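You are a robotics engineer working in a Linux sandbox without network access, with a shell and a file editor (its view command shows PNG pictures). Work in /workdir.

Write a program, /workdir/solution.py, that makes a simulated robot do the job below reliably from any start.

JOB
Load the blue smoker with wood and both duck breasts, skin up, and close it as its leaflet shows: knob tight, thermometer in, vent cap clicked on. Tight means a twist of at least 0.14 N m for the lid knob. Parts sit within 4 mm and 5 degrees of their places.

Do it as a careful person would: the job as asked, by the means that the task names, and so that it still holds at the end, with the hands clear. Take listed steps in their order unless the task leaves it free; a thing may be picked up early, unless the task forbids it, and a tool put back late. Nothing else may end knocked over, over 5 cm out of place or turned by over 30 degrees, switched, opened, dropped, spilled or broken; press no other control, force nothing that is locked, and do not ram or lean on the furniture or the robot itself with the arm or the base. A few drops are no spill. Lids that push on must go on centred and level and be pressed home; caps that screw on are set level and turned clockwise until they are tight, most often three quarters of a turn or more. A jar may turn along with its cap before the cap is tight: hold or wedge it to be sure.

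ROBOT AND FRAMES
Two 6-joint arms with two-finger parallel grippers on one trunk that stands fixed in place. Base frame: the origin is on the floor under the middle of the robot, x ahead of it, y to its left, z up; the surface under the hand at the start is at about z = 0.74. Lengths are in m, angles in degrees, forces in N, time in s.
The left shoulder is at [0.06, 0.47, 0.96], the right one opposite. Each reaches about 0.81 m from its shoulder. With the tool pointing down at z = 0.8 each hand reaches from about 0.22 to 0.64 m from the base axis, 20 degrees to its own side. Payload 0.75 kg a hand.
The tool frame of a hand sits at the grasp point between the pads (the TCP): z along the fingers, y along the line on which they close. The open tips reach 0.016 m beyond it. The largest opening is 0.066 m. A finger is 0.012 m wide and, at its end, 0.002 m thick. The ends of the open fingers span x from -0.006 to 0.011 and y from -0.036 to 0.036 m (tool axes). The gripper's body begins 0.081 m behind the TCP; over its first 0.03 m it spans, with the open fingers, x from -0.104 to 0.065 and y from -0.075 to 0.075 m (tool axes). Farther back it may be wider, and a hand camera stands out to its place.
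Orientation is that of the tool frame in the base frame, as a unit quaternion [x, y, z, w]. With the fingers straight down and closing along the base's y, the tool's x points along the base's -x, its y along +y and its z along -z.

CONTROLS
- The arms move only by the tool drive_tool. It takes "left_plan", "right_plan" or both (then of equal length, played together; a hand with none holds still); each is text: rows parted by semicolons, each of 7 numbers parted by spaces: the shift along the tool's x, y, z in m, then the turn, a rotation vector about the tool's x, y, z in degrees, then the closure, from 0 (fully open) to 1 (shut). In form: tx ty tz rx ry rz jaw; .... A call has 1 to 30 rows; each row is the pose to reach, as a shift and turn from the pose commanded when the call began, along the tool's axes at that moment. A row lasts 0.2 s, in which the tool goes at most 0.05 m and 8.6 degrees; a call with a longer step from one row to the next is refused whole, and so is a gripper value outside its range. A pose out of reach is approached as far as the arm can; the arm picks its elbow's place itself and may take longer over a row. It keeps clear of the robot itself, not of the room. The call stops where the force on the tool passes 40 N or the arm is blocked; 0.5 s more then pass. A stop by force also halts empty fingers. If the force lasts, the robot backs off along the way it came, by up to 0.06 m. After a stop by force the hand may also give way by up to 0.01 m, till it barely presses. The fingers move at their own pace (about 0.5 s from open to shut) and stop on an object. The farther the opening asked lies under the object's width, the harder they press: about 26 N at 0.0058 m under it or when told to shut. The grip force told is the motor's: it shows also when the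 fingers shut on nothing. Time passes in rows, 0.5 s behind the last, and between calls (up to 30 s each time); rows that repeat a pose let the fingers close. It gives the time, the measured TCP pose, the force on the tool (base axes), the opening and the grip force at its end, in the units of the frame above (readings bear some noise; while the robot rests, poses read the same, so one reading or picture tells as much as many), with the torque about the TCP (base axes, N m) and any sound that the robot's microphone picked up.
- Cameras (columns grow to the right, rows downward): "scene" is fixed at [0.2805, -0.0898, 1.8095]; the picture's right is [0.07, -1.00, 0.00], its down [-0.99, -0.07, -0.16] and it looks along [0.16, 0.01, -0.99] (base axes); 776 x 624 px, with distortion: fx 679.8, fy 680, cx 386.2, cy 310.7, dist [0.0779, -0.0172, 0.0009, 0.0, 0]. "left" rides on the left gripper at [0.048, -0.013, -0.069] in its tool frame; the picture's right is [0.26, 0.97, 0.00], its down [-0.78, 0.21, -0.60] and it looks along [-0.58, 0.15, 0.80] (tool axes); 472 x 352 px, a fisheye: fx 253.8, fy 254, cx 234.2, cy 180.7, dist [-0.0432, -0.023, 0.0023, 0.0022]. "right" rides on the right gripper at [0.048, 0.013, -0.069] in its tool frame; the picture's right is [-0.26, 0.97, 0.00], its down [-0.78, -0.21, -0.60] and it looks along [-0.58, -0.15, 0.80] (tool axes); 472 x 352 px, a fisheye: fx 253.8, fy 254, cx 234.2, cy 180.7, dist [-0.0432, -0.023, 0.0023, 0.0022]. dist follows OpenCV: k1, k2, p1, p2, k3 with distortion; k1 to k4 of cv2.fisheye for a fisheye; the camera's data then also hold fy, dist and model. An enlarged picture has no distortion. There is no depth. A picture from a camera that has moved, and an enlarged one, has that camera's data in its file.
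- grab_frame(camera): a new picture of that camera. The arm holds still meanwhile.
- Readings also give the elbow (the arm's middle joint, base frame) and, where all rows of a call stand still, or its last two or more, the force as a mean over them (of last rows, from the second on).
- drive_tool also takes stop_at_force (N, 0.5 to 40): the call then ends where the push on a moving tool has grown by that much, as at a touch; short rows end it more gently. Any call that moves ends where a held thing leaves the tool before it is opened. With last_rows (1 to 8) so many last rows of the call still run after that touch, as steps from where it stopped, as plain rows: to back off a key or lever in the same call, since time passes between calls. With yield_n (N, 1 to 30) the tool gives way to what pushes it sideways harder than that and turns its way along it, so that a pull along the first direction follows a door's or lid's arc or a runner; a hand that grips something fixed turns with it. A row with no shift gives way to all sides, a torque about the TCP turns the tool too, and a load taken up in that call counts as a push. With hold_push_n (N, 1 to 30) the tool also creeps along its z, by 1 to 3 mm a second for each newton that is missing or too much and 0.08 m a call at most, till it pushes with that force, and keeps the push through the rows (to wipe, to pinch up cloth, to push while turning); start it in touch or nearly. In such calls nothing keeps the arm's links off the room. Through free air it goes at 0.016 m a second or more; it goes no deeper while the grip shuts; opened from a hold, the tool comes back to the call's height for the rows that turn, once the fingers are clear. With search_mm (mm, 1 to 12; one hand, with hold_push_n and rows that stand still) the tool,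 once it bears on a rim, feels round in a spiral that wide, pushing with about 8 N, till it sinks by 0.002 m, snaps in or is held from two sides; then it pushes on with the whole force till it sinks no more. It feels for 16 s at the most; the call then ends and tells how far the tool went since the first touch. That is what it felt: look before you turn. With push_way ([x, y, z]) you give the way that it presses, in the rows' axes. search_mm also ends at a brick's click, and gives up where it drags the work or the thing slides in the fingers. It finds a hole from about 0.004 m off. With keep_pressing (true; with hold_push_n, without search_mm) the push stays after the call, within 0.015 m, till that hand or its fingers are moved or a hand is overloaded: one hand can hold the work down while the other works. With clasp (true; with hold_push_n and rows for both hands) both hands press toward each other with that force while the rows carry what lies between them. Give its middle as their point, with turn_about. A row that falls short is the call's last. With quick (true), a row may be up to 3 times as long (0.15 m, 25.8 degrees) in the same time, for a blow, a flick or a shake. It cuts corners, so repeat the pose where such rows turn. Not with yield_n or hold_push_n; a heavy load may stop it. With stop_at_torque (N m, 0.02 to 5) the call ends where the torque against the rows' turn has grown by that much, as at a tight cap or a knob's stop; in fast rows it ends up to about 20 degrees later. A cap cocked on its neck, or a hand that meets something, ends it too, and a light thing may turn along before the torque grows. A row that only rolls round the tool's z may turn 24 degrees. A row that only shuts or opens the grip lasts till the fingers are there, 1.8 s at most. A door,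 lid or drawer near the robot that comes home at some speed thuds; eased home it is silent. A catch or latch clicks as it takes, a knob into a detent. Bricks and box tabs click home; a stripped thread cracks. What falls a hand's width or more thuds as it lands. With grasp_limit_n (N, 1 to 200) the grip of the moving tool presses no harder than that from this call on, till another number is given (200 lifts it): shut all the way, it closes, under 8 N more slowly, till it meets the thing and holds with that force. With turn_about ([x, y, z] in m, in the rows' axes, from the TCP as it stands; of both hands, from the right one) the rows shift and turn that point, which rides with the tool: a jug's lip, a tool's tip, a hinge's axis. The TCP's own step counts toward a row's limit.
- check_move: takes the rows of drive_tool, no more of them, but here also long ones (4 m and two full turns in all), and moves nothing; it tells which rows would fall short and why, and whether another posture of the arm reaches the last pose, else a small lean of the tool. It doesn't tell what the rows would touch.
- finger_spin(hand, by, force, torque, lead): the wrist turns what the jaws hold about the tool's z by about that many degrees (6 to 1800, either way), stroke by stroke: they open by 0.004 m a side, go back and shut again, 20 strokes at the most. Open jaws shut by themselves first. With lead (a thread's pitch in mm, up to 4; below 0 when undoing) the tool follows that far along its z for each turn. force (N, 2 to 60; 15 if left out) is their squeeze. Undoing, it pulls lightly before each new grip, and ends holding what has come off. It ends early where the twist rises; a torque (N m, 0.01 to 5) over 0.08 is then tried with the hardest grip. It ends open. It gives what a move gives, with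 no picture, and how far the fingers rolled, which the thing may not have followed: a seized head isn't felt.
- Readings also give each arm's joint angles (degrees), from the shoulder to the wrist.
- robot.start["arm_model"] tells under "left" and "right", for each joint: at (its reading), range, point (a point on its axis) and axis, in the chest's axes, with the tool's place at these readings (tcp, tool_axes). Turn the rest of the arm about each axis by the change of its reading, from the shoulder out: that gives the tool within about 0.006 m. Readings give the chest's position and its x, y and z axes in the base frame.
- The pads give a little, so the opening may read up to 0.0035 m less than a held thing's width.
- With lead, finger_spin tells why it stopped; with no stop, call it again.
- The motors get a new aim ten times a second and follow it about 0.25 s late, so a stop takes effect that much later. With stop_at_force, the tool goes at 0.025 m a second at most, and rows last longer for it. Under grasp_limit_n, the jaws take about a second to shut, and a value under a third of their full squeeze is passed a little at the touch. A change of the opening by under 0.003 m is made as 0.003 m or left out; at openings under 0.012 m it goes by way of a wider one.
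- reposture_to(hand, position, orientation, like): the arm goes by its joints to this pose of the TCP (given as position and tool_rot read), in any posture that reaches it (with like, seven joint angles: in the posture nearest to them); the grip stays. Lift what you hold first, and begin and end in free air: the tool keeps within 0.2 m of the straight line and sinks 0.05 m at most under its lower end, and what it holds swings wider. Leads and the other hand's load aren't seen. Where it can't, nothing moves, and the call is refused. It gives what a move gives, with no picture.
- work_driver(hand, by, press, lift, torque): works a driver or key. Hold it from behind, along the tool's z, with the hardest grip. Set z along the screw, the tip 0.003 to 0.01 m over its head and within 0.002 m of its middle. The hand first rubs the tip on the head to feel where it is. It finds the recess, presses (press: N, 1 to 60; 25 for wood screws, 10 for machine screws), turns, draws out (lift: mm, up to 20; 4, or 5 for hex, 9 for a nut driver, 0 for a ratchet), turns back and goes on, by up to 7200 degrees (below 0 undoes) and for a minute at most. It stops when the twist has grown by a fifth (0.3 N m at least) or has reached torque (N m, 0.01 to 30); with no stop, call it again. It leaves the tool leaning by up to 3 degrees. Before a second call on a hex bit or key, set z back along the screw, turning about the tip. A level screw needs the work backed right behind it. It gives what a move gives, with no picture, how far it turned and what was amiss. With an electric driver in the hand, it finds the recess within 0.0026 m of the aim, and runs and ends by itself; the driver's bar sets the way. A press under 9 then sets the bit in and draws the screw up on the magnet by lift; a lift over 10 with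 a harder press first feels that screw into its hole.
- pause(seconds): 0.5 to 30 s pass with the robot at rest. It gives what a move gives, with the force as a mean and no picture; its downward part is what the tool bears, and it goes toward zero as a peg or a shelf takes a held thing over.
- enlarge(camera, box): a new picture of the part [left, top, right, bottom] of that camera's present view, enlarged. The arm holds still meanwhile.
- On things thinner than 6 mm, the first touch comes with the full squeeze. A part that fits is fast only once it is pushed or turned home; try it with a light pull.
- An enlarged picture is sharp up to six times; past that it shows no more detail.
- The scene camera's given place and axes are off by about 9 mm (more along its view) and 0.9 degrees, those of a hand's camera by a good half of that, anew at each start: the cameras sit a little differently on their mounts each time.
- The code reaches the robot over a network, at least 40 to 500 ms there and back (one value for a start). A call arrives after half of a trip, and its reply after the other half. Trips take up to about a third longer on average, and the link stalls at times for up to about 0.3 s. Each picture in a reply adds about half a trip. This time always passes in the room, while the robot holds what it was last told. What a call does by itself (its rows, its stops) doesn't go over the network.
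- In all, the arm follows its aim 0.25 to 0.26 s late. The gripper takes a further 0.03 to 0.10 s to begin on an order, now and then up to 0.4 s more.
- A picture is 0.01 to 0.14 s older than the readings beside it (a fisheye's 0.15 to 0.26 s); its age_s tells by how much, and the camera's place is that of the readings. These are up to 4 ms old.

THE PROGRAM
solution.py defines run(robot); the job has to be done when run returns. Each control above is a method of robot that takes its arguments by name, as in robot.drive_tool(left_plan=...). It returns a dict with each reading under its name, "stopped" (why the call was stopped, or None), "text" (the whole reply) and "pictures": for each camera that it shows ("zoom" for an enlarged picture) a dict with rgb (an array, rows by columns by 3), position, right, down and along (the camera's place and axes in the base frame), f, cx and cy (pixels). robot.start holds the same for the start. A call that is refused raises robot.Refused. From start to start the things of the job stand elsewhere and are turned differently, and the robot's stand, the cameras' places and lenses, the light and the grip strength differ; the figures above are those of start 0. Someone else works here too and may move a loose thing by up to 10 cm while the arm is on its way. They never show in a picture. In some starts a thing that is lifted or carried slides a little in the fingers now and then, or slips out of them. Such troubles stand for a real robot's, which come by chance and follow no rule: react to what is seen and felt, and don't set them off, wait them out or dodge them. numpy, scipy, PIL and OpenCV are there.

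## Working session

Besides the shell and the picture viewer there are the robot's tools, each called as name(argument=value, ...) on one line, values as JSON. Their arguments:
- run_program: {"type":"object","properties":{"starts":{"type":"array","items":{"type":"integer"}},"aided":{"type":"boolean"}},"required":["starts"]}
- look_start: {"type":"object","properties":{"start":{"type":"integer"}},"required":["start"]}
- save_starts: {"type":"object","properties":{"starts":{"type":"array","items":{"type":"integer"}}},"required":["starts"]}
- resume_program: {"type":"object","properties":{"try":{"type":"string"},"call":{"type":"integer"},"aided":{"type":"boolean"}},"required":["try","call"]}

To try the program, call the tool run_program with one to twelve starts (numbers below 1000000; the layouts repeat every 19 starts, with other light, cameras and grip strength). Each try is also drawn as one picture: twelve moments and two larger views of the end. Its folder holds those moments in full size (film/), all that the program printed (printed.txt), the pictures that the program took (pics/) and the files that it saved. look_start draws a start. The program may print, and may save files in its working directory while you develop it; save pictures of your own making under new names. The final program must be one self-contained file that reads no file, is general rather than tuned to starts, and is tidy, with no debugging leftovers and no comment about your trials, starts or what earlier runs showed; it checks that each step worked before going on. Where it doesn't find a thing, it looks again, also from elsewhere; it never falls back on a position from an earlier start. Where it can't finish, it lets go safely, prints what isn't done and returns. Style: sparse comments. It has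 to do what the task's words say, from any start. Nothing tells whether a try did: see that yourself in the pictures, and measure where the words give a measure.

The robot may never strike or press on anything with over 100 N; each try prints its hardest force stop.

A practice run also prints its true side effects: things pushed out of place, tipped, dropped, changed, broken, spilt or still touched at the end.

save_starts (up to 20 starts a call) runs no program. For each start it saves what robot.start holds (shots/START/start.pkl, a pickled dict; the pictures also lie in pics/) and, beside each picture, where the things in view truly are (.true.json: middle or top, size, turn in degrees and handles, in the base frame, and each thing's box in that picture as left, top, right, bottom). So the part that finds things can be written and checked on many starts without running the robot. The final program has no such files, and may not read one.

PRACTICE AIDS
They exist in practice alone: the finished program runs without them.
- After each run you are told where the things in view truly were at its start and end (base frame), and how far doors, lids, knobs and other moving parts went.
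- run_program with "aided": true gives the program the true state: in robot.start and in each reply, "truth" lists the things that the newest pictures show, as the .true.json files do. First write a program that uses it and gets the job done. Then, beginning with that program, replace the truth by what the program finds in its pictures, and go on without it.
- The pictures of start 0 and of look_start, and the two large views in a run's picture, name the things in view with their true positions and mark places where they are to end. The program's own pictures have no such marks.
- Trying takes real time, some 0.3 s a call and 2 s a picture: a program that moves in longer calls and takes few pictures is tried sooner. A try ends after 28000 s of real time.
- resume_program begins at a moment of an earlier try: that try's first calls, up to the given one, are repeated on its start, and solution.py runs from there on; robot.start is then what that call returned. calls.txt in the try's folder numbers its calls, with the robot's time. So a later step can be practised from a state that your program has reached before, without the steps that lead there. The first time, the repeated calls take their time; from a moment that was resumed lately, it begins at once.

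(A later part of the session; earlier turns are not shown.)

```bash
cd /workdir && cat src/d_belief.py src/e_arm.py src/f_world.py
```

```text
# ---------------------------------------------------------------- arm geometry

UPPER, BEND, FORE, HAND = 305.85, 11.227, 300.0, 199.7


def chain(side, q):
    """The tool's pose, and a point on and the direction of each joint's axis."""
    waist = rz(q[0])
    forearm = waist @ ry(q[1] + q[2])
    rolled = forearm @ rz(q[3])
    tool = rolled @ ry(q[4]) @ rz(q[5])
    shoulder = np.array([60, 470 * side, 960.0])
    elbow = shoulder + UPPER * (waist @ ry(q[1] + BEND))[:, 2]
    wrist = elbow + FORE * forearm[:, 2]
    return (pose(wrist + HAND * tool[:, 2], tool), np.array([shoulder, shoulder, elbow, wrist, wrist, wrist]),
            np.array([EZ, waist[:, 1], waist[:, 1], forearm[:, 2], rolled[:, 1], tool[:, 2]]))


def fk(side, q):
    return chain(side, q)[0]


def jacobian(side, q):
    T, points, axes = chain(side, q)
    return np.r_[np.radians(np.cross(axes, T[:3, 3] - points).T), axes.T]


def ik(side, T):
    w = T[:3, 3] - HAND * T[:3, 2] - [60, 470 * side, 960]
    cosine = (w @ w - UPPER ** 2 - FORE ** 2) / (2 * UPPER * FORE)
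    if abs(cosine) >= 1:
        return None
    bend = np.arccos(cosine)
    upper = np.arctan2(np.hypot(w[0], w[1]), w[2]) - np.arctan2(FORE * np.sin(bend), UPPER + FORE * cosine)
    waist, upper, bend = np.degrees([np.arctan2(w[1], w[0]), upper, bend])
    M = (rz(waist) @ ry(upper + bend)).T @ T[:3, :3]
    wrist = [np.arctan2(M[1, 2], M[0, 2]), np.arccos(np.clip(M[2, 2], -1, 1)), np.arctan2(M[2, 1], -M[2, 0])]
    return np.r_[waist, upper - BEND, bend + BEND, np.degrees(wrist)]


def joint_loads(side, q):
    """How much of the arm's weight each joint bears, about 1 at full stretch."""
    outward = fk(side, q)[:3, 2] @ rz(q[0])[:, 0]
    upper, fore = np.sin(np.radians([q[1] + BEND, q[1] + q[2]]))
    return np.array([0, 0.6 * upper + 0.4 * fore + 0.1 * outward, fore + 0.25 * outward, 0, outward, 0])


# ---------------------------------------------------------------- estimation

class Belief:
    """An extended Kalman filter over named vectors and poses."""

    def __init__(self):
        self.value, self.slots, self.cov = {}, {}, np.zeros((0, 0))

    def __getitem__(self, name):
        return self.value[name]

    def save(self):
        return dict(self.value), self.cov.copy()

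    def restore(self, saved):
        self.value, self.cov = dict(saved[0]), saved[1].copy()

    def moved(self, name, step):
        value = self.value[name]
        return nudge(value, step) if value.ndim == 2 else value + step

    def put(self, name, value, sd):
        """Sets a block afresh, independent of all others."""
        if name not in self.slots:
            self.slots[name] = np.arange(len(sd)) + len(self.cov)
            self.cov = np.pad(self.cov, (0, len(sd)))
        slot = self.slots[name]
        self.value[name] = value
        self.cov[slot], self.cov[:, slot] = 0, 0
        self.cov[slot, slot] = np.square(sd)

    def blur(self, name, sd):
        self.cov[self.slots[name], self.slots[name]] += np.square(sd)

    def fade(self, name, keep, sd):
        slot = self.slots[name]
        self.value[name] = self.value[name] * keep
        self.cov[slot] *= keep
        self.cov[:, slot] *= keep
        self.blur(name, np.sqrt(1 - keep ** 2) * np.array(sd))

    def slope(self, function, names):
        """A pose that depends on the named blocks, and its derivative."""
        T, H = function(), np.zeros((6, len(self.cov)))
        for name in set(names):
            saved = self.value[name]
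            for column, step in zip(self.slots[name], np.eye(len(self.slots[name])) * 1e-3):
                self.value[name] = self.moved(name, step)
                H[:, column] = between(T, function()) * 1e3
                self.value[name] = saved
        return T, H

    def derive(self, name, function, names, sd):
        """Replaces a pose by a function of the present state."""
        T, H = self.slope(function, names)
        slot, cross = self.slots[name], H @ self.cov
        self.cov[slot], self.cov[:, slot] = cross, cross.T
        self.cov[np.ix_(slot, slot)] = cross @ H.T + np.diag(np.square(sd))
        self.value[name] = T

    def absorb(self, H, spread, step, information):
        """Takes in a step that was fitted with spread as its prior."""
        gain = self.cov @ H.T
        change = gain @ np.linalg.solve(spread, step)
        self.cov = self.cov - gain @ np.linalg.solve(information @ spread + np.eye(len(step)), information) @ gain.T
        self.cov = (self.cov + self.cov.T) / 2
        self.value = {name: self.moved(name, change[slot]) for name, slot in self.slots.items()}

    def measure(self, H, miss, sd):
        spread = H @ self.cov @ H.T + np.diag(np.square(sd))
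        self.absorb(H, spread, miss, np.eye(len(miss)) * 1e6)



# ---------------------------------------------------------------- arm control

# Reading minus command of each joint once it has moved up, or down, its range.
LAG = np.array([[-0.14, 0.12], [0.41, 3.35], [-0.1, 0.8], [-0.15, 0.15], [-0.22, 0.34], [-0.33, 0.28]])
GIVE = np.array([0.23, 0.24, 0.24, 0.5, 0.5, 0.5])  # degrees per N m
LIMITS = np.array([[-165, -95, 24, -165, 8, -172], [165, 65, 172, 165, 123, 172]])
DRIFT = [1, 1, 1, 0.25, 0.25, 0.25]
OPEN = 66


class Stopped(Trouble):
    """A move ended early."""


class Arm:
    """One arm, with its friction and with the errors of its readings as parts of the belief."""

    def __init__(self, robot, belief, name):
        self.robot, self.belief, self.name = robot, belief, name
        self.side = side = 1 if name == "left" else -1
        self.signs = np.array([-side, 1, 1, -side, 1, -side])
        self.blocks = [(name, part) for part in ("zero", "flex", "tool", "drift")]
        belief.put(self.blocks[0], np.zeros(6), [1.2, 1.5, 1.5, 3, 2.5, 2.5])
        belief.put(self.blocks[1], np.zeros(6), [0.8] * 6)
        belief.put(self.blocks[2], np.eye(4), [2, 2, 3, 0.4, 0.4, 0.4])
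        belief.put(self.blocks[3], np.zeros(6), DRIFT)
        self.mount = name, "mount"
        axes = np.c_[[0.256 * side, 0.9667, 0], [-0.7756, 0.2054 * side, -0.5969], [-0.577, 0.1528 * side, 0.8023]]
        belief.put(self.mount, pose([47.8, -12.6 * side, -70], turn(turn_of(axes))), [4, 4, 4, 0.35, 0.35, 0.35])
        self.q, self.held, self.hold, self.jaw, self.parked, self.synced = None, None, None, 0.0, False, False
        self.clicked = False
        self.way, self.extra, self.load = np.zeros(6, int), np.zeros((6, 2)), np.zeros(3)
        self.read(robot.start)
        self.aim = self.q - self.lag(self.q)

    def read(self, reply):
        name = self.name
        T = pose(np.array(reply[name + "_position"]) * 1000, Rotation.from_quat(reply[name + "_tool_rot"]).as_matrix())
        q = np.delete(reply[name + "_joint angles"], 2) * self.signs
        J = jacobian(self.side, q)
        q = q + np.linalg.solve(J.T @ J + 1.3 * np.eye(6), J.T @ between(fk(self.side, q), T))
        if self.q is not None:
            self.belief.fade(self.blocks[3], np.exp(-norm((q - self.q) * [1, 1, 1, 0.6, 0.6, 0.4]) / 40), DRIFT)
        self.q, self.reply, self.width = q, reply, reply[name + "_gripper_width"] * 1000
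        self.clicked |= bool(re.search("heard:.*(snap|click)", reply.get("text", "")))

    def twist(self):
        """The torque that resists a clockwise turn, in N m."""
        return -self.place()[:3, 2] @ self.reply[self.name + "_torque"]

    def place(self, q=None):
        """Where the tool truly is at these readings."""
        zero, flex, tool, drift = (self.belief[block] for block in self.blocks)
        q = self.q if q is None else q
        return nudge(fk(self.side, q + zero + flex * joint_loads(self.side, q)) @ tool, drift)

    def camera(self):
        return self.place() @ self.belief[self.mount]

    def joints_for(self, T):
        zero, flex, tool, drift = (self.belief[block] for block in self.blocks)
        q = ik(self.side, nudge(T, -drift) @ inv(tool))
        if q is not None:
            q = q - zero - flex * joint_loads(self.side, q - zero)
            if ((q > LIMITS[0]) & (q < LIMITS[1])).all():
                return q
        return None

    def lag(self, q, way=None):
        way, scale = self.way if way is None else way, np.ones(6)
        scale[1:3] = np.maximum(0.2, joint_loads(self.side, q)[1:3])
        torque = np.degrees(self.load @ jacobian(self.side, q)[:3]) / 1000
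        return LAG[range(6), way] * scale + self.extra[range(6), way] + GIVE * torque

    def path(self, A, B, step=25):
        """Readings along a straight, eased move, turning whichever way the wrist allows."""
        yaw = yaw_of(B[:3, :3] @ A[:3, :3].T)
        rest, shift = turn_of(rz(-yaw) @ B[:3, :3] @ A[:3, :3].T), B[:3, 3] - A[:3, 3]
        for angle in (yaw, yaw - np.copysign(360, yaw)):
            count = int(1.5 * max(norm(shift), 3.5 * abs(angle), 3.5 * norm(rest)) / step) + 2
            t = np.linspace(0, 1, count + 1)
            path = [self.joints_for(pose(A[:3, 3] + s * shift, rz(s * angle) @ turn(s * rest) @ A[:3, :3]))
                    for s in t * t * (3 - 2 * t)]
            if all(q is not None for q in path) and abs(np.diff(path, axis=0)).max() < 25:
                return path[1:]
        return None

    def play(self, aims, **options):
        """Sends commanded joint angles as rows."""
        for first in range(0, len(aims), 30):
            origin, part = inv(fk(self.side, self.aim)), aims[first:first + 30]
            steps = [origin @ fk(self.side, q) for q in part]
            rows = "; ".join(" ".join(f"{v:.6f}" for v in (*D[:3, 3] / 1000, *turn_of(D), self.jaw)) for D in steps)
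            self.read(self.robot.drive_tool(**{self.name + "_plan": rows}, **options))
            self.aim, self.parked = part[-1], False
            trace("play", self.name, len(part), "dev", self.q - self.aim, "F", np.array(self.reply[self.name + "_contact_force"]), "w", round(self.width, 1), options, brief(self.reply))  # DEV
            if self.reply["stopped"] or "out of reach" in self.reply["text"]:
                self.lose_aim()
                raise Stopped(f"the {self.name} arm stopped: {self.reply['stopped'] or 'out of reach'}")

    def lose_aim(self):
        self.aim, self.synced = self.q - [0, 1.8, 0.3, 0, 0, 0], False

    def relax(self):
        """Takes the strain off the arm, so that it stays put when it lets go."""
        self.load, self.extra = np.zeros(3), np.zeros((6, 2))
        self.play(list(np.linspace(self.aim, self.q - (self.lag(self.q, 0) + self.lag(self.q, 1)) / 2, 4)[1:]))

    def follow(self, path, learn=True, **options):
        """Moves the readings along a path, commanding each joint ahead by its friction."""
        last, aims, asked = self.q, [self.aim], np.zeros(6, bool)
        for k, q in enumerate(path):
            way = self.way
            moves = abs((path[min(2, len(path) - 1)] if k < 2 else q) - last) > 0.04
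            self.way = np.where(moves, (path[min(2, len(path) - 1)] if k < 2 else q) < last, way)
            stages = [self.q, q] if k == 0 and (way != self.way).any() else [q]
            last, asked = np.where(moves & (k > 1), q, last), asked | moves
            for stage in stages:
                aim = np.where(asked, stage - self.lag(stage), aims[-1])
                step = between(fk(self.side, aims[-1]), fk(self.side, aim))
                aims += list(np.linspace(aims[-1], aim, int(max(norm(step[:3]) / 45, norm(step[3:]) / 8)) + 2)[1:])
        before = self.q  # DEV
        self.play(aims[1:] + aims[-1:], **options)
        pickle.dump((self.side, before, np.array(path), np.array(aims), self.q, self.way.copy(), asked, learn, self.held and self.held.sort), open("moves.pkl", "ab"))  # DEV
        if learn and self.synced:
            self.extra[range(6), self.way] += np.clip(self.q - path[-1], -1.5, 1.5) * asked
        elif learn:
            self.aim = self.aim + (self.q - path[-1]) * asked
        trace("  miss", between(self.place(path[-1]), self.place()), "q", self.q - path[-1], "way", self.way)  # DEV

    def go(self, T, step=25, **options):
        path = self.path(self.place(), T, step)
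        if path is None:
            raise Trouble(f"the {self.name} arm cannot reach {T[:3, 3].round()}")
        self.follow(path, **options)

    def joints_to_shift(self, point, miss, spared=()):
        """The change of the joints that shifts a point of the tool, sparing the shoulder and elbow, which stick."""
        weight, cost = np.array([1, 1, 0.5, 0.8, 0.8, 0.8]), np.array([0.5, 0.5, 1.0, 0.2, 0.2, 0.2])
        J, cost[list(spared)] = jacobian(self.side, self.q), 1e3
        J[:3] += np.radians(np.cross(J[3:].T, self.place()[:3, :3] @ point).T)
        J = J * weight[:, None]
        for _ in range(3):
            change = np.linalg.solve(J.T @ J + np.diag(cost ** 2), J.T @ (miss * weight))
            cost[abs(change) < [0.04, 0.12, 0.45, 0, 0, 0]] = 1e3
        return change

    def creep(self, T, point=TIP, stir=0.0, **options):
        """A short move of a point of the tool, which may circle on its way; returns how far it stays off."""
        miss = between(self.place() @ pose(point), T @ pose(point))
        count = 28 if stir else int(norm(miss[:3]) / 3) + 1
        t = np.linspace(0, 1, count + 1)[1:, None]
        path = self.q + t * self.joints_to_shift(point, miss)
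        if stir:
            circle = [self.joints_to_shift(point, stir * axis, (1, 2)) for axis in np.eye(6)[:2]]
            path += np.minimum(1, 8 * np.minimum(t, 1 - t)) * np.c_[np.cos(20 * t), np.sin(20 * t)] @ circle
        self.follow(list(path), **options)
        return between(self.place() @ pose(point), T @ pose(point))

    def press(self, force, **options):
        """Pushes straight down for a while."""
        rows = "; ".join([f"0 0 0 0 0 0 {self.jaw}"] * 12)
        self.read(self.robot.drive_tool(**{self.name + "_plan": rows}, hold_push_n=force,
                                        push_way=list(-self.place()[2, :3]), **options))
        trace("press", self.name, force, options, "at", self.place()[:3, 3], "F", np.array(self.reply[self.name + "_contact_force"]), brief(self.reply))  # DEV
        self.lose_aim()

    def roll(self, angle, step, **options):
        """Turns the last joint alone; tells whether it went all the way."""
        count = int(abs(angle) / step) + 1
        try:
            self.play([self.aim + np.eye(6)[5] * angle * (k + 1) / count for k in range(count)], **options)
        except Stopped:
            return False
        return True

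    def settle(self, T, tolerance=0.5, point=TIP):
        miss = between(self.place() @ pose(point), T @ pose(point))
        for _ in range(3):
            if norm(miss[:2]) < tolerance and abs(miss[2]) < 1 + tolerance and norm(miss[3:]) < 1.3:
                break
            miss = self.creep(T, point)

    def jump(self, T):
        """Goes through free air by the joints, which also sets the command anew."""
        q = self.joints_for(T)
        if q is None:
            raise Trouble(f"the {self.name} arm cannot reach {T[:3, 3].round()}")
        self.way, self.extra = (q < self.q) * 1, np.zeros((6, 2))
        aim = q - self.lag(q)
        goal = fk(self.side, aim)
        self.read(self.robot.reposture_to(hand=self.name, position=list(goal[:3, 3] / 1000),
                                          orientation=list(Rotation.from_matrix(goal[:3, :3]).as_quat()),
                                          like=list(np.insert(aim * self.signs, 2, 0))))
        self.aim, self.parked, self.synced = aim, False, True
        trace("jump", self.name, T[:3, 3], "q", q, "miss", self.q - q, brief(self.reply))  # DEV
        if self.reply["stopped"]:
            self.lose_aim()
            raise Stopped(f"the {self.name} arm stopped: {self.reply['stopped']}")

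    def open(self, width=OPEN):
        self.jaw = 1 - min(width, OPEN) / OPEN
        self.play([self.aim] * 3, grasp_limit_n=200)

    def shut(self, force):
        self.jaw = 1.0
        self.play([self.aim] * 5, grasp_limit_n=force)


# ---------------------------------------------------------------- the things and how they are seen

MISTAKES = {"block": [flat(0, 0, 90, 0)], "grid": [flat(0, -12, 0, 0), flat(0, 12, 0, 0)]}


class Thing:
    """A thing whose pose is kept relative to what bears it: the table, another thing or an arm."""

    def __init__(self, belief, name):
        self.belief, self.name, self.sort = belief, name, name.split()[0]
        self.kind, self.parent, self.found = KINDS[self.sort], None, False
        self.slot, self.origin, self.tries = None, None, 0
        belief.put(name, flat(400, 0, 0), [100] * 6)

    @property
    def blocks(self):
        return [self.name] + (self.parent.blocks if self.parent else [])

    def place(self):
        return self.parent.place() @ self.belief[self.name] if self.parent else self.belief[self.name]

    def known(self):
        return self.found and (not isinstance(self.parent, Thing) or self.parent.known())

    def rides(self, other):
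        return self is other or self.parent is other or (isinstance(self.parent, Thing) and self.parent.rides(other))

    def attach(self, parent, relative, sd):
        self.parent, self.found = parent, True
        self.belief.put(self.name, relative, sd)

    def rest(self, parent, z, shift, spin):
        """Takes the thing to stand level at a height in its new parent's frame."""
        T = inv(parent.place()) @ self.place() if parent else self.place()
        self.attach(parent, flat(*T[:2, 3], yaw_of(T), z), [shift, shift, 0.3, 0.2, 0.2, spin])


class World:
    def __init__(self, robot):
        self.robot, self.belief = robot, Belief()
        self.things = {name: Thing(self.belief, name) for name in (
            "lid", "pan", "stand", "thermometer", "cap", "guard", "grid", "board", "duck 1", "duck 2", "knob",
            "block 1", "block 2", "block 3")}
        self.belief.put("scene", np.eye(4), [8, 8, 12, 0.7, 0.7, 0.7])
        self.arms = [Arm(robot, self.belief, name) for name in ("left", "right")]
        self.overview = Shot(robot.start["pictures"]["scene"])
        self.scene_mount = self.overview.T

    def known(self):
        return [thing for thing in self.things.values() if thing.known()]

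    def scene_camera(self):
        error = self.belief["scene"]
        return pose(self.scene_mount[:3, 3] + error[:3, 3], error[:3, :3] @ self.scene_mount[:3, :3])

    def fit(self, shot, camera, blocks, subject, edges_at, size, slack=1.0, wanted=0.4):
        """Fits a subject's edges to a picture and takes the result in if enough of them match."""
        shot.T = start = camera()
        T, H = self.belief.slope(lambda: start @ inv(camera()) @ subject.place(), blocks + subject.blocks)
        ray = np.r_[T[:3, 3] - start[:3, 3], 0, 0, 0] * 0.3 / size
        spread = H @ self.belief.cov @ H.T + slack ** 2 * (np.diag([0.25] * 3 + [20 / size] * 3) ** 2 + np.outer(ray, ray))
        rounds = 4 if np.trace(spread[:3, :3]) > 30 or np.trace(spread[3:, 3:]) > 12 else 2
        step, information, share, count = fit_edges(shot, edges_at, T, spread, rounds)
        good = share > wanted and count > 20
        trace("  fit", subject.name, "ok" if good else "BAD", round(share, 2), count, step, "sd", np.sqrt(np.diag(spread))) if count or subject.name == self.focus else 0  # DEV
        if good:
            self.belief.absorb(H, spread, step, information)
            shot.T = camera()
        return share if good or (wanted > 1 and count > 12) else 0

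    def around(self, thing):
        return [(other.kind, other.place()) for other in self.known()
                if other is not thing and norm((other.place() - thing.place())[:3, 3]) < 330]

    def fit_thing(self, shot, camera, blocks, thing, wanted=0.4):
        eye, others = camera()[:3, 3], self.around(thing)
        return self.fit(shot, camera, blocks, thing, lambda T: visible_edges(thing.kind, T, eye, others),
                        thing.kind.size[:2].max(), 3 if thing.sort == "duck" else 1, wanted)

    def locate(self, shot, camera, blocks, thing, wanted=0.4, doubts=(0, 4)):
        """Fits a thing as well as can be, trying with more doubt and from the poses it is easily mistaken for."""
        belief, loose = self.belief, isinstance(thing.parent, Arm)
        before = best = belief.save()
        most = 0
        scale = np.array([1, 0.08, 1, 0.12, 1.5, 0.12] if loose else [1, 1, 0, 0, 0, 1])
        for doubt in doubts:
            for mistake in [np.eye(4)] + MISTAKES.get(thing.sort, []) * (thing.parent is None):
                belief.restore(before)
                belief.value[thing.name] = belief[thing.name] @ mistake
                belief.blur(thing.name, doubt * scale)
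                if doubt and not loose and len(blocks) > 1:
                    belief.blur(blocks[3], np.multiply(DRIFT, 2))
                share = self.fit_thing(shot, camera, blocks, thing, wanted)
                if share > (max(most + 0.15, 0.6) if doubt and loose else most + (0.08 if doubt and most else 0.02)):
                    most, best = share, belief.save()
            if most > 0.72:
                break
        belief.restore(best)
        shot.T = camera()
        return most

    def align(self, shot, camera, blocks, things):
        """Fits several things as one, which finds a camera's pose from far off."""
        anchor, eye, parts = things[0], camera()[:3, 3], []
        for thing in things:
            into = inv(anchor.place()) @ thing.place()
            rows = visible_edges(thing.kind, thing.place(), eye, self.around(thing))
            parts.append(np.c_[apply(into, rows[:, :3]), rows[:, 3:6] @ into[:3, :3].T, rows[:, 6:9] @ into[:3, :3].T,
                               rows[:, 9:]][::2])
        return self.fit(shot, camera, blocks, anchor, lambda T: np.vstack(parts), 300, 6, 0.3)

    def in_view(self, shot, thing):
        """The share of a thing's edges that a picture can show."""
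        T, eye = thing.place(), shot.T[:3, 3]
        points = apply(T, visible_edges(thing.kind, T, eye, self.around(thing))[:, :3])
        seen = sample(shot.free, np.r_[shot.project(points), [[0, 0]]][None], cv2.INTER_NEAREST).sum()
        return seen / max(1, len(visible_edges(thing.kind, T, eye, [])))

    def look(self, arm, *things):
        """Looks with a hand's camera at what it holds, at these things and at landmarks; returns the shares matched."""
        shot = Shot(self.robot.grab_frame(camera=arm.name)["pictures"][arm.name])
        blocks, shares = arm.blocks + [arm.mount], {}
        trace("look", arm.name, "#%d" % mark(shot), "at", arm.place()[:3, 3], "q", arm.q); self.focus = things[0].name if things else None  # DEV
        if not arm.held and arm.width > 8:
            self.fit(shot, arm.camera, blocks, arm, lambda T: finger_edges(arm.width), 200, 0.5, 0.6)
        shot.T = arm.camera()
        for finger in finger_solids(arm.width):
            shot.hide(arm.place(), finger, 1.2)
        if arm.held:
            shares[arm.held] = self.locate(shot, arm.camera, blocks, arm.held, 0.3)
            for solid in arm.held.kind.solids:
                shot.hide(arm.held.place(), solid, 2)
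        marks = [thing for thing in self.known() if not thing.rides(arm) and self.in_view(shot, thing) > 0.3]
        marks.sort(key=lambda thing: norm(thing.place()[:3, 3] - shot.T[:3, 3]) / thing.kind.size[:2].max() ** 0.5)
        _, H = self.belief.slope(arm.camera, blocks)
        if marks and np.trace((H @ self.belief.cov @ H.T)[3:, 3:]) > 3:
            self.align(shot, arm.camera, blocks, marks)
        for thing in [thing for thing in marks if thing not in things and thing.sort != "duck"][:3]:
            self.fit_thing(shot, arm.camera, blocks, thing, 0.55)
        for thing in things:
            shares[thing] = self.locate(shot, arm.camera, blocks, thing)
        keep(shot)  # DEV
        self.shot = shot
        return shares

    def hide_arms(self, shot):
        for arm in self.arms:
            _, points, _ = chain(arm.side, arm.q)
            for solid in hand_body(round(arm.width)).solids:
                shot.hide(arm.place(), solid, 10)
            for a, b in ((points[1], points[2]), (points[2], points[3])):
                shot.hide(np.eye(4), Solid(np.vstack([end + slab(40, 40, -40, 40).corners for end in (a, b)])), 10)

    def zoom(self, points, margin):
        """An enlarged scene picture around some points."""
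        self.overview.T = self.scene_camera()
        pixels = self.overview.project(points)
        low, high = pixels.min(0) - margin * 0.65, pixels.max(0) + margin * 0.65
        grow = np.maximum(0, 110 - (high - low)) / 2
        low, high = np.clip([low - grow, high + grow], 0, self.overview.size)
        if (high - low).min() < 20:
            return None
        shot = Shot(self.robot.enlarge(camera="scene", box=[int(v) for v in (*low, *high)])["pictures"]["zoom"])
        shot.T = self.scene_camera()
        self.hide_arms(shot)
        trace("zoom", "#%d" % mark(shot)); self.focus = None  # DEV
        return shot

    def look_from_above(self, *things):
        shot = self.zoom(np.vstack([apply(thing.place(), thing.kind.wire) for thing in things]), 25)
        shares = {thing: self.fit_thing(shot, self.scene_camera, ["scene"], thing, 0.5) if shot else 0 for thing in things}
        keep(shot)  # DEV
        return shares

    def layout(self, *without):
        """The bodies around, with their poses, but for some things and what they bear."""
        return [(PLATFORM, np.eye(4))] + [(thing.kind, thing.place()) for thing in self.known()
                                          if not any(thing.rides(other) for other in without)]


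def clearance(body, T, layout, far=30):
    return min([far] + [body.gap(T, other, U, far) for other, U in layout])
```

```bash
cd /workdir && cat src/g_survey.py src/h_plan.py
```

```text
# ---------------------------------------------------------------- finding the things

# Mean and spread of a colour, as tones less those of the table, and what any other colour counts.
COLOURS = {"wood": ((0, 0, 0), (0.4, 0.12, 0.045), 0.05), "blue": ((-0.17, 0.65, 0.05), (0.4, 0.25, 0.12), 0.02),
           "steel": ((0.2, 0.25, 0.01), (0.3, 0.1, 0.06), 0.05), "black": ((-0.25, 0.25, 0), (0.25, 0.12, 0.06), 0.05),
           "rubber": ((-0.95, 0.28, 0), (0.3, 0.15, 0.08), 0.05), "red": ((0, -0.35, -0.35), (0.3, 0.22, 0.15), 0.05),
           "skin": ((0.19, 0.06, 0.03), (0.3, 0.11, 0.05), 0.1), "cherry": ((0.17, 0, 0.01), (0.11, 0.1, 0.05), 0.35)}


def patch(x, y, z, a, b):
    return np.array([[x + i * a, y + k * b, z] for i in (-1, 0, 1) for k in (-1, 0, 1)])


AROUND = "wood", np.array([34 * rz(a)[:, 0] for a in range(0, 360, 30)])
PATCHES = {
    "pan": [("blue", patch(0, 0, 60, 52, 87))],
    "lid": [("blue", patch(0, 0, 40, 55, 45)), ("rubber", patch(0, GROMMET, 46, 2, 2))],
    "guard": [("steel", patch(0, 0, 27, 42, 78))], "grid": [("wood", patch(0, 0, 2, 45, 78))],
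    "block": [("cherry", patch(0, 0, 17, 8, 7)), AROUND], "duck": [("skin", patch(0, 0, 24, 30, 8))],
    "knob": [("black", patch(0, 0, 28, 8, 8)), AROUND], "cap": [("red", patch(0, 0, 17, 4, 4))],
    "thermometer": [("steel", patch(0, 0, 53, 7, 7))], "stand": [("wood", patch(6, 0, 40, 1, 16))],
    "board": [("steel", np.vstack([patch(0, 0, 8, 6, 24), patch(0, 0, 8, 134, 27)]))],
}
ROUND = "knob", "cap", "thermometer"
SYMMETRY = {"lid": 360, "stand": 360} | dict.fromkeys(ROUND, 1)
ON_STAND = {"thermometer": flat(-18, 0, 0, 6), "cap": flat(22, 0, 0, 40)}
ORIGIN, CELLS, PITCH = np.array([50, -720]), (400, 680), 2


class TopView:
    """A picture redrawn from above on a level plane."""

    def __init__(self, shot, z):
        self.eye, self.z = shot.T[:3, 3], z
        x, y = np.indices(CELLS) * PITCH + ORIGIN[:, None, None]
        pixels = shot.project(np.dstack([x, y, np.full(CELLS, z)]))
        self.free = sample(shot.free, pixels, cv2.INTER_NEAREST) > 0
        self.tones = sample(shot.tones, pixels)
        table = self.free & (abs(x - 375) < 145) & (abs(y + 100) < 330) & (self.tones[..., 1] < -0.12)
        self.tones -= np.median(self.tones[table], 0) if table.any() else 0

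    def likeness(self, colour):
        mean, spread, least = COLOURS[colour]
        tones = self.tones - mean
        if colour == "cherry":
            tones[..., 0] -= cv2.resize(median_filter(self.tones[::4, ::4, 0], 9), CELLS[::-1])
        return (least + (1 - least) * np.exp(-0.5 * ((tones / spread) ** 2).sum(2)) * self.free).astype("f4")

    def edge_maps(self):
        """The strength of edges for eight directions of their normal."""
        gx, gy = np.gradient(self.tones, axis=(0, 1))
        sizes = [norm(gx * np.cos(a) + gy * np.sin(a), axis=2) for a in np.arange(8) * np.pi / 8]
        sizes = [np.maximum(0, sizes[k] - 0.7 * sizes[(k + 4) % 8]) for k in range(8)]
        return [np.where(self.free, cv2.GaussianBlur(cv2.dilate(size / (size + 0.03), np.ones((2, 2))), (0, 0), 0.8),
                         0.2).astype("f4") for size in sizes]

    def cells(self, points):
        points = self.eye + (points - self.eye) * (self.z - self.eye[2]) / (points[:, 2:] - self.eye[2])
        return (points[:, :2] - ORIGIN) / PITCH


def search(shot, sort, z, patches):
    """The poses at which a picture looks most like a thing standing at height z, with their scores."""
    kind, found = KINDS[sort], []
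    view = TopView(shot, z + 0.6 * kind.size[2])
    edges, colours = view.edge_maps(), [view.likeness(colour) for colour, _ in patches]
    half = int(np.clip((view.eye[2] - z) / 16, 20, 60))
    yaws = np.arange(0, SYMMETRY.get(sort, 180), np.clip(800 // kind.size[:2].max(), 4, 10))

    def mean_at(maps, cells, weights):
        total = np.zeros((2 * half, 2 * half), "f4")
        for image, (i, k), weight in zip(maps, np.rint(cells).astype(int) - half, weights):
            if 0 <= i <= CELLS[0] - 2 * half and 0 <= k <= CELLS[1] - 2 * half:
                total += weight * image[i:i + 2 * half, k:k + 2 * half]
        return total / (np.sum(weights) + 1e-9)

    for x, y in itertools.product(np.arange(190, 700, 2 * half * PITCH), np.arange(-560, 500, 2 * half * PITCH)):
        middle = np.array([x, y]) + half * PITCH
        for yaw in yaws:
            T = flat(*middle, yaw, z)
            score = 1.0
            for image, (_, points) in zip(colours, patches):
                score = score * mean_at([image] * len(points), view.cells(apply(T, points)), [1] * len(points))
            if score.max() < 0.15:
                continue
            rows = visible_edges(kind, T, view.eye, [])
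            points = apply(T, rows[:, :3])
            cells = view.cells(points)
            tangent = view.cells(points + rows[:, 3:6] @ T[:3, :3].T) - cells
            bins = (np.rint(np.arctan2(tangent[:, 1], tangent[:, 0]) * 8 / np.pi).astype(int) + 4) % 8
            score = np.sqrt(score) * mean_at([edges[k] for k in bins], cells, rows[:, 12])
            for _ in range(4):
                i, k = np.unravel_index(score.argmax(), score.shape)
                found.append((score[i, k], flat(x + i * PITCH, y + k * PITCH, yaw, z)))
                score[max(0, i - 8):i + 9, max(0, k - 8):k + 9] = 0
    best = []
    for score, T in sorted(found, key=lambda item: -item[0])[:600]:
        if T[0, 3] < 720 and all(norm((T - U)[:2, 3]) > 0.6 * kind.size[:2].min() for _, U in best):
            best.append((score, T))
    return best[:6]


class Survey(World):
    """Keeps track of what stands where on the table."""

    def __init__(self, robot):
        super().__init__(robot)
        self.left_end, self.bare = -np.inf, None
        for name, T in ON_STAND.items():
            self.things[name].attach(self.things["stand"], T, [1, 1, 0.3, 0.5, 0.5, 2])

    def rise(self, arm, z=905):
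        for _ in range(4):
            try:
                if arm.place()[2, 3] < z - 8:
                    arm.go(at_height(arm.place(), z), 20)
            except Stopped:
                if arm.held:
                    raise

    def park_arms(self):
        for arm in self.arms:
            if not arm.parked:
                self.rise(arm)
                arm.jump(pose([50, arm.side * 200, 1030], rz(-arm.side * 90) @ DOWN))
                arm.parked = True

    def suppose(self, thing, T, camera, blocks):
        """Puts a thing where a camera seems to show it, level and as unsure as that camera's pose."""
        board, relative, z = self.things["board"], inv(camera()) @ T, TABLE
        if thing.sort == "duck" and board.known() and board.kind.gap_to(apply(inv(board.place()), [T[:3, 3]]), 9) < 9:
            z += board.kind.size[2]

        def seen():
            eye, there = camera()[:3, 3], camera() @ relative
            x, y, _ = eye + (there[:3, 3] - eye) * (z - eye[2]) / (there[2, 3] - eye[2])
            return flat(x, y, yaw_of(there), z)

        shift = 3 + thing.kind.size.max() / 40
        thing.parent = None
        self.belief.derive(thing.name, seen, blocks, [shift, shift, 0.3, 0.1, 0.1, 2 + 250 / thing.kind.size.max()])

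    def find_in(self, thing, shot, camera, blocks):
        """Searches a picture for a thing and checks the likely places, on enlarged pictures if it is the scene's."""
        shot.T, free = camera(), shot.free.copy()
        for other in self.known():
            for solid in other.kind.solids * ((thing.sort, other.sort) != ("duck", "board")):
                shot.hide(other.place(), solid, 0)
        patches = PATCHES[thing.sort] + [(colour, apply(T, points)) for name, T in ON_STAND.items()
                                         if self.things[name].parent is thing for colour, points in PATCHES[name]]
        places = search(shot, thing.sort, TABLE + 8 * (thing.sort == "duck"), patches)
        shot.free = free
        trace("FIND", thing.name, [(round(float(s), 2), T[:2, 3]) for s, T in places[:4]])  # DEV
        for score, T in places[:4]:
            if score < (0.15 if thing.sort == "stand" else 0.3):
                break
            if SYMMETRY.get(thing.sort, 180) == 180:
                T = flat(*T[:2, 3], wrap(yaw_of(T) + 90, 180) - 90, T[2, 3])
            close = shot if shot.fisheye else self.zoom(apply(T, thing.kind.wire), 30)
            self.suppose(thing, T, camera, blocks)
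            thing.found = close is not None and self.locate(close, camera, blocks, thing, 0.45, doubts=(0,)) > 0
            keep(close)  # DEV
            if thing.found:
                return True
        return False

    def scan(self, thing, last):
        """Searches for a thing with the hands' cameras, beginning near where it last was."""
        views = [np.array([x, y]) for x in (300, 470) for y in (-400, -200, 0, 200, 380)]
        for x, y in sorted(views, key=lambda view: norm(view + [60, 0] - last)):
            arm = self.arms[0 if y > 0 else 1]
            T = pose([x, y, 980], ry(8) @ DOWN)
            if arm.joints_for(T) is not None:
                if not arm.parked and not self.arms[arm.side > 0].parked:
                    self.park_arms()
                arm.jump(T)
                arm.open()
                self.look(arm)
                found = self.find_in(thing, self.shot, arm.camera, arm.blocks + [arm.mount])
                self.park_arms()
                if found:
                    return True
        return False

    def survey(self):
        """Checks the things on the table against a new scene picture and finds those that have gone."""
        self.park_arms()
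        shot = self.overview = Shot(self.robot.grab_frame(camera="scene")["pictures"]["scene"])
        shot.T = self.scene_camera()
        self.hide_arms(shot)
        trace("SURVEY #%d" % mark(shot)); self.focus = None  # DEV
        for thing in self.known():
            if not thing.parent and self.in_view(shot, thing) > 0.5:
                thing.found = (self.fit_thing(shot, self.scene_camera, ["scene"], thing, 2) > 0.55
                               or self.look_from_above(thing)[thing] > 0)
        missing = [(thing, thing.place()[:2, 3]) for thing in self.things.values() if not thing.found]
        missing = [(thing, last) for thing, last in missing if not self.find_in(thing, shot, self.scene_camera, ["scene"])]
        for thing, last in missing:
            if not self.scan(thing, last):
                raise Trouble(f"the {thing.sort} is nowhere to be seen")
        shot.T = self.scene_camera()
        keep(shot)  # DEV
        self.map_table(shot)

    def map_table(self, shot):
        """Notes the table's area that is in view and well away from things that are no part of the job."""
        view = TopView(shot, TABLE)
        for thing in self.known():
            shot.hide(thing.place(), Solid(thing.kind.wire), 12)
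        unlike = (view.likeness("wood") < 0.15) & ((view.tones[..., 0] > 0.05) | (view.tones[..., 2] < -0.1))
        foreign = cv2.medianBlur((unlike & TopView(shot, TABLE).free).astype("u1"), 5)
        foreign[:(240 - ORIGIN[0]) // PITCH] = 0
        self.bare = view.free & (cv2.distanceTransform(1 - foreign, cv2.DIST_L2, 3) * PITCH > 50)
        self.left_end = max(self.left_end, *(apply(thing.place(), thing.kind.wire)[:, 1].max() for thing in self.known()))

    def is_bare(self, points):
        i, k = np.clip((points[:, :2] - ORIGIN) // PITCH, 0, np.subtract(CELLS, 1)).astype(int).T
        return self.bare[i, k].all() and points[:, 1].max() < self.left_end - 35


# ---------------------------------------------------------------- grasps and places

class Hold:
    """The tool's pose on a thing, with the fingertips' lowest corner at a point."""

    def __init__(self, point, yaw, lean, tilt, width, room):
        R = rz(yaw) @ rx(tilt) @ ry(-lean) @ DOWN
        self.point = np.add(point, 4.8 * abs(np.sin(np.radians(lean))) * EZ)
        self.T = pose(self.point - R @ TIP, R)
        self.width, self.opening, self.release = width, min(OPEN, width + 2 * room), min(OPEN, width + 7)
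        self.cost = (lean / 20) ** 2 + (tilt / 4) ** 2 + (room < 7)
        self.note = yaw, lean, tilt, room  # DEV


def holds(point, widths, lean, tilts=(0,), rooms=(8, 4.5)):
    """Holds for each direction of the closing line in widths, leaning by up to lean."""
    return [Hold(point, yaw, a, tilt, width, room) for yaw, width in widths.items()
            for a in range(-(lean // 10) * 5, lean + 1, 5) for tilt in tilts for room in rooms]


def all_round(width):
    return {yaw: width for yaw in range(0, 360, 15)}


SIDEWAYS = (0, -3, 3, -6, 6)
HOLDS = {
    "block": holds((0, 0, 3.5), {-3: 26.5, 87: 30.3, 177: 26.5, 267: 30.3}, 30),
    "duck": holds((0, 0, 4), {0: 50, 180: 50}, 40, SIDEWAYS),
    "guard": holds((0, 0, 28.5), {90: 12, 270: 12}, 45, SIDEWAYS, (10,)),
    "grid": holds((0, 0, 10), {0: 3, 180: 3}, 45, SIDEWAYS, (10,)),
    "lid": holds((0, 0, 42), all_round(6), 35, rooms=(10,)),
    "knob": holds((0, 0, 13), all_round(36), 0),
    "cap": holds((0, 0, 5), all_round(24), 0),
    "thermometer": holds((0, 0, 41), all_round(36), 0),
    "stand": holds((0, 0, 18), {0: 44, 180: 44}, 30),
}
for _hold in HOLDS["knob"]:
    _hold.T[:2, 3] = 0
CAP_TOP = holds((0, 0, 17), all_round(0), 0, rooms=(17,))
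LONG_WALLS = [hold for x in (-66.5, 66.5) for hold in holds((x, 0, 49.5), {90: 3, 270: 3}, 45, SIDEWAYS, (8,))]
SHORT_WALLS = [hold for y in (-101.5, 101.5) for hold in holds((0, y, 42), {0: 3, 180: 3}, 30, SIDEWAYS, (7,))]
BAR_ENDS = [hold for y in (-43, 43) for hold in holds((0, y, 28.5), {90: 12, 270: 12}, 45, SIDEWAYS, (10,))]


def strain(arm, T):
    """What a tool pose costs for being near the end of the arm's reach."""
    q = ik(arm.side, T)
    if q is None or q[2] < 41 or q[4] < 14 or q[4] > 115 or abs(q[5]) > 162:
        return np.inf
    return (max(0, 65 - q[2]) / 12) ** 2 + (max(0, abs(q[5]) - 140) / 15) ** 2 + (max(0, 30 - q[4]) / 10) ** 2


def crowding(T, width, kind, place, layout):
    """What a tool pose costs for being near the thing it takes and those around."""
    hand = hand_body(round(width))
    gap = clearance(hand, T, layout, 8)
    return np.inf if gap < 2 or hand.gap(T, kind, place, 2) < 1 else (8 - gap) ** 2 / 10


def plan_move(arms, sort, start, goals, before, after, limit=40.0):
    """The cheapest (cost, arm, hold, goal) that takes a thing from start to one of the goals, or None."""
    kind, options, best, picks = KINDS[sort], [], None, {}
    for arm, hold in itertools.product(arms, HOLDS[sort]):
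        cost = hold.cost + (strain(arm, start @ hold.T) if start is not None else 0)
        if cost < limit:
            options += [(cost + strain(arm, goal @ hold.T), arm, hold, goal) for goal in goals]
    for cost, arm, hold, goal in sorted(options, key=lambda option: option[0]):
        if cost >= limit:
            break
        if start is not None:
            if hold not in picks:
                picks[hold] = crowding(start @ hold.T, hold.opening, kind, start, before)
            cost += picks[hold]
        if cost < limit:
            cost += crowding(goal @ hold.T, hold.release, kind, goal, after)
        if cost < limit - 0.2 and (start is None or arm.path(raised(start @ hold.T, 70), raised(goal @ hold.T, 70), 60)):
            best, limit = (cost, arm, hold, goal), cost - 0.3
    return best


def plan_touch(arms, thing, choices, layout):
    """The best (arm, hold) for working on a thing where it is."""
    def cost(option):
        arm, hold = option
        T = thing.place() @ hold.T
        return hold.cost + strain(arm, T) + (8 - clearance(hand_body(round(hold.opening)), T, layout, 8)) ** 2 / 10

    best = min(itertools.product(arms, choices), key=cost)
    if cost(best) == np.inf:
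        raise Trouble(f"no hand reaches the {thing.sort}")
    return best


def plan_drag(arms, thing, choices, goal, layout):
    """The (arm, hold, pose) that slides a thing farthest toward a goal with the least strain, or None."""
    start, options, best, limit = thing.place(), [], None, np.inf
    way = between(start, goal)
    for arm, hold in itertools.product(arms, choices):
        worst = 0
        for share in np.linspace(0, 1, 13):
            worst = max(worst, strain(arm, nudge(start, share * way) @ hold.T))
            if worst == np.inf:
                break
            pushing = (start[:3, :3] @ hold.point)[:2] @ way[:2] < 0
            if share * norm(way[:2]) > 15 or share == 1:
                options.append((hold.cost / 2 + worst + 3 * worst ** 2 + 2 * pushing + 25 * (1 - share), arm, hold, nudge(start, share * way)))
    for cost, arm, hold, end in sorted(options, key=lambda option: option[0]):
        for T in (start, end):
            if cost < limit:
                cost += crowding(T @ hold.T, hold.opening, thing.kind, T, layout)
        if cost < limit:
            best, limit = (arm, hold, end), cost
    return best
```

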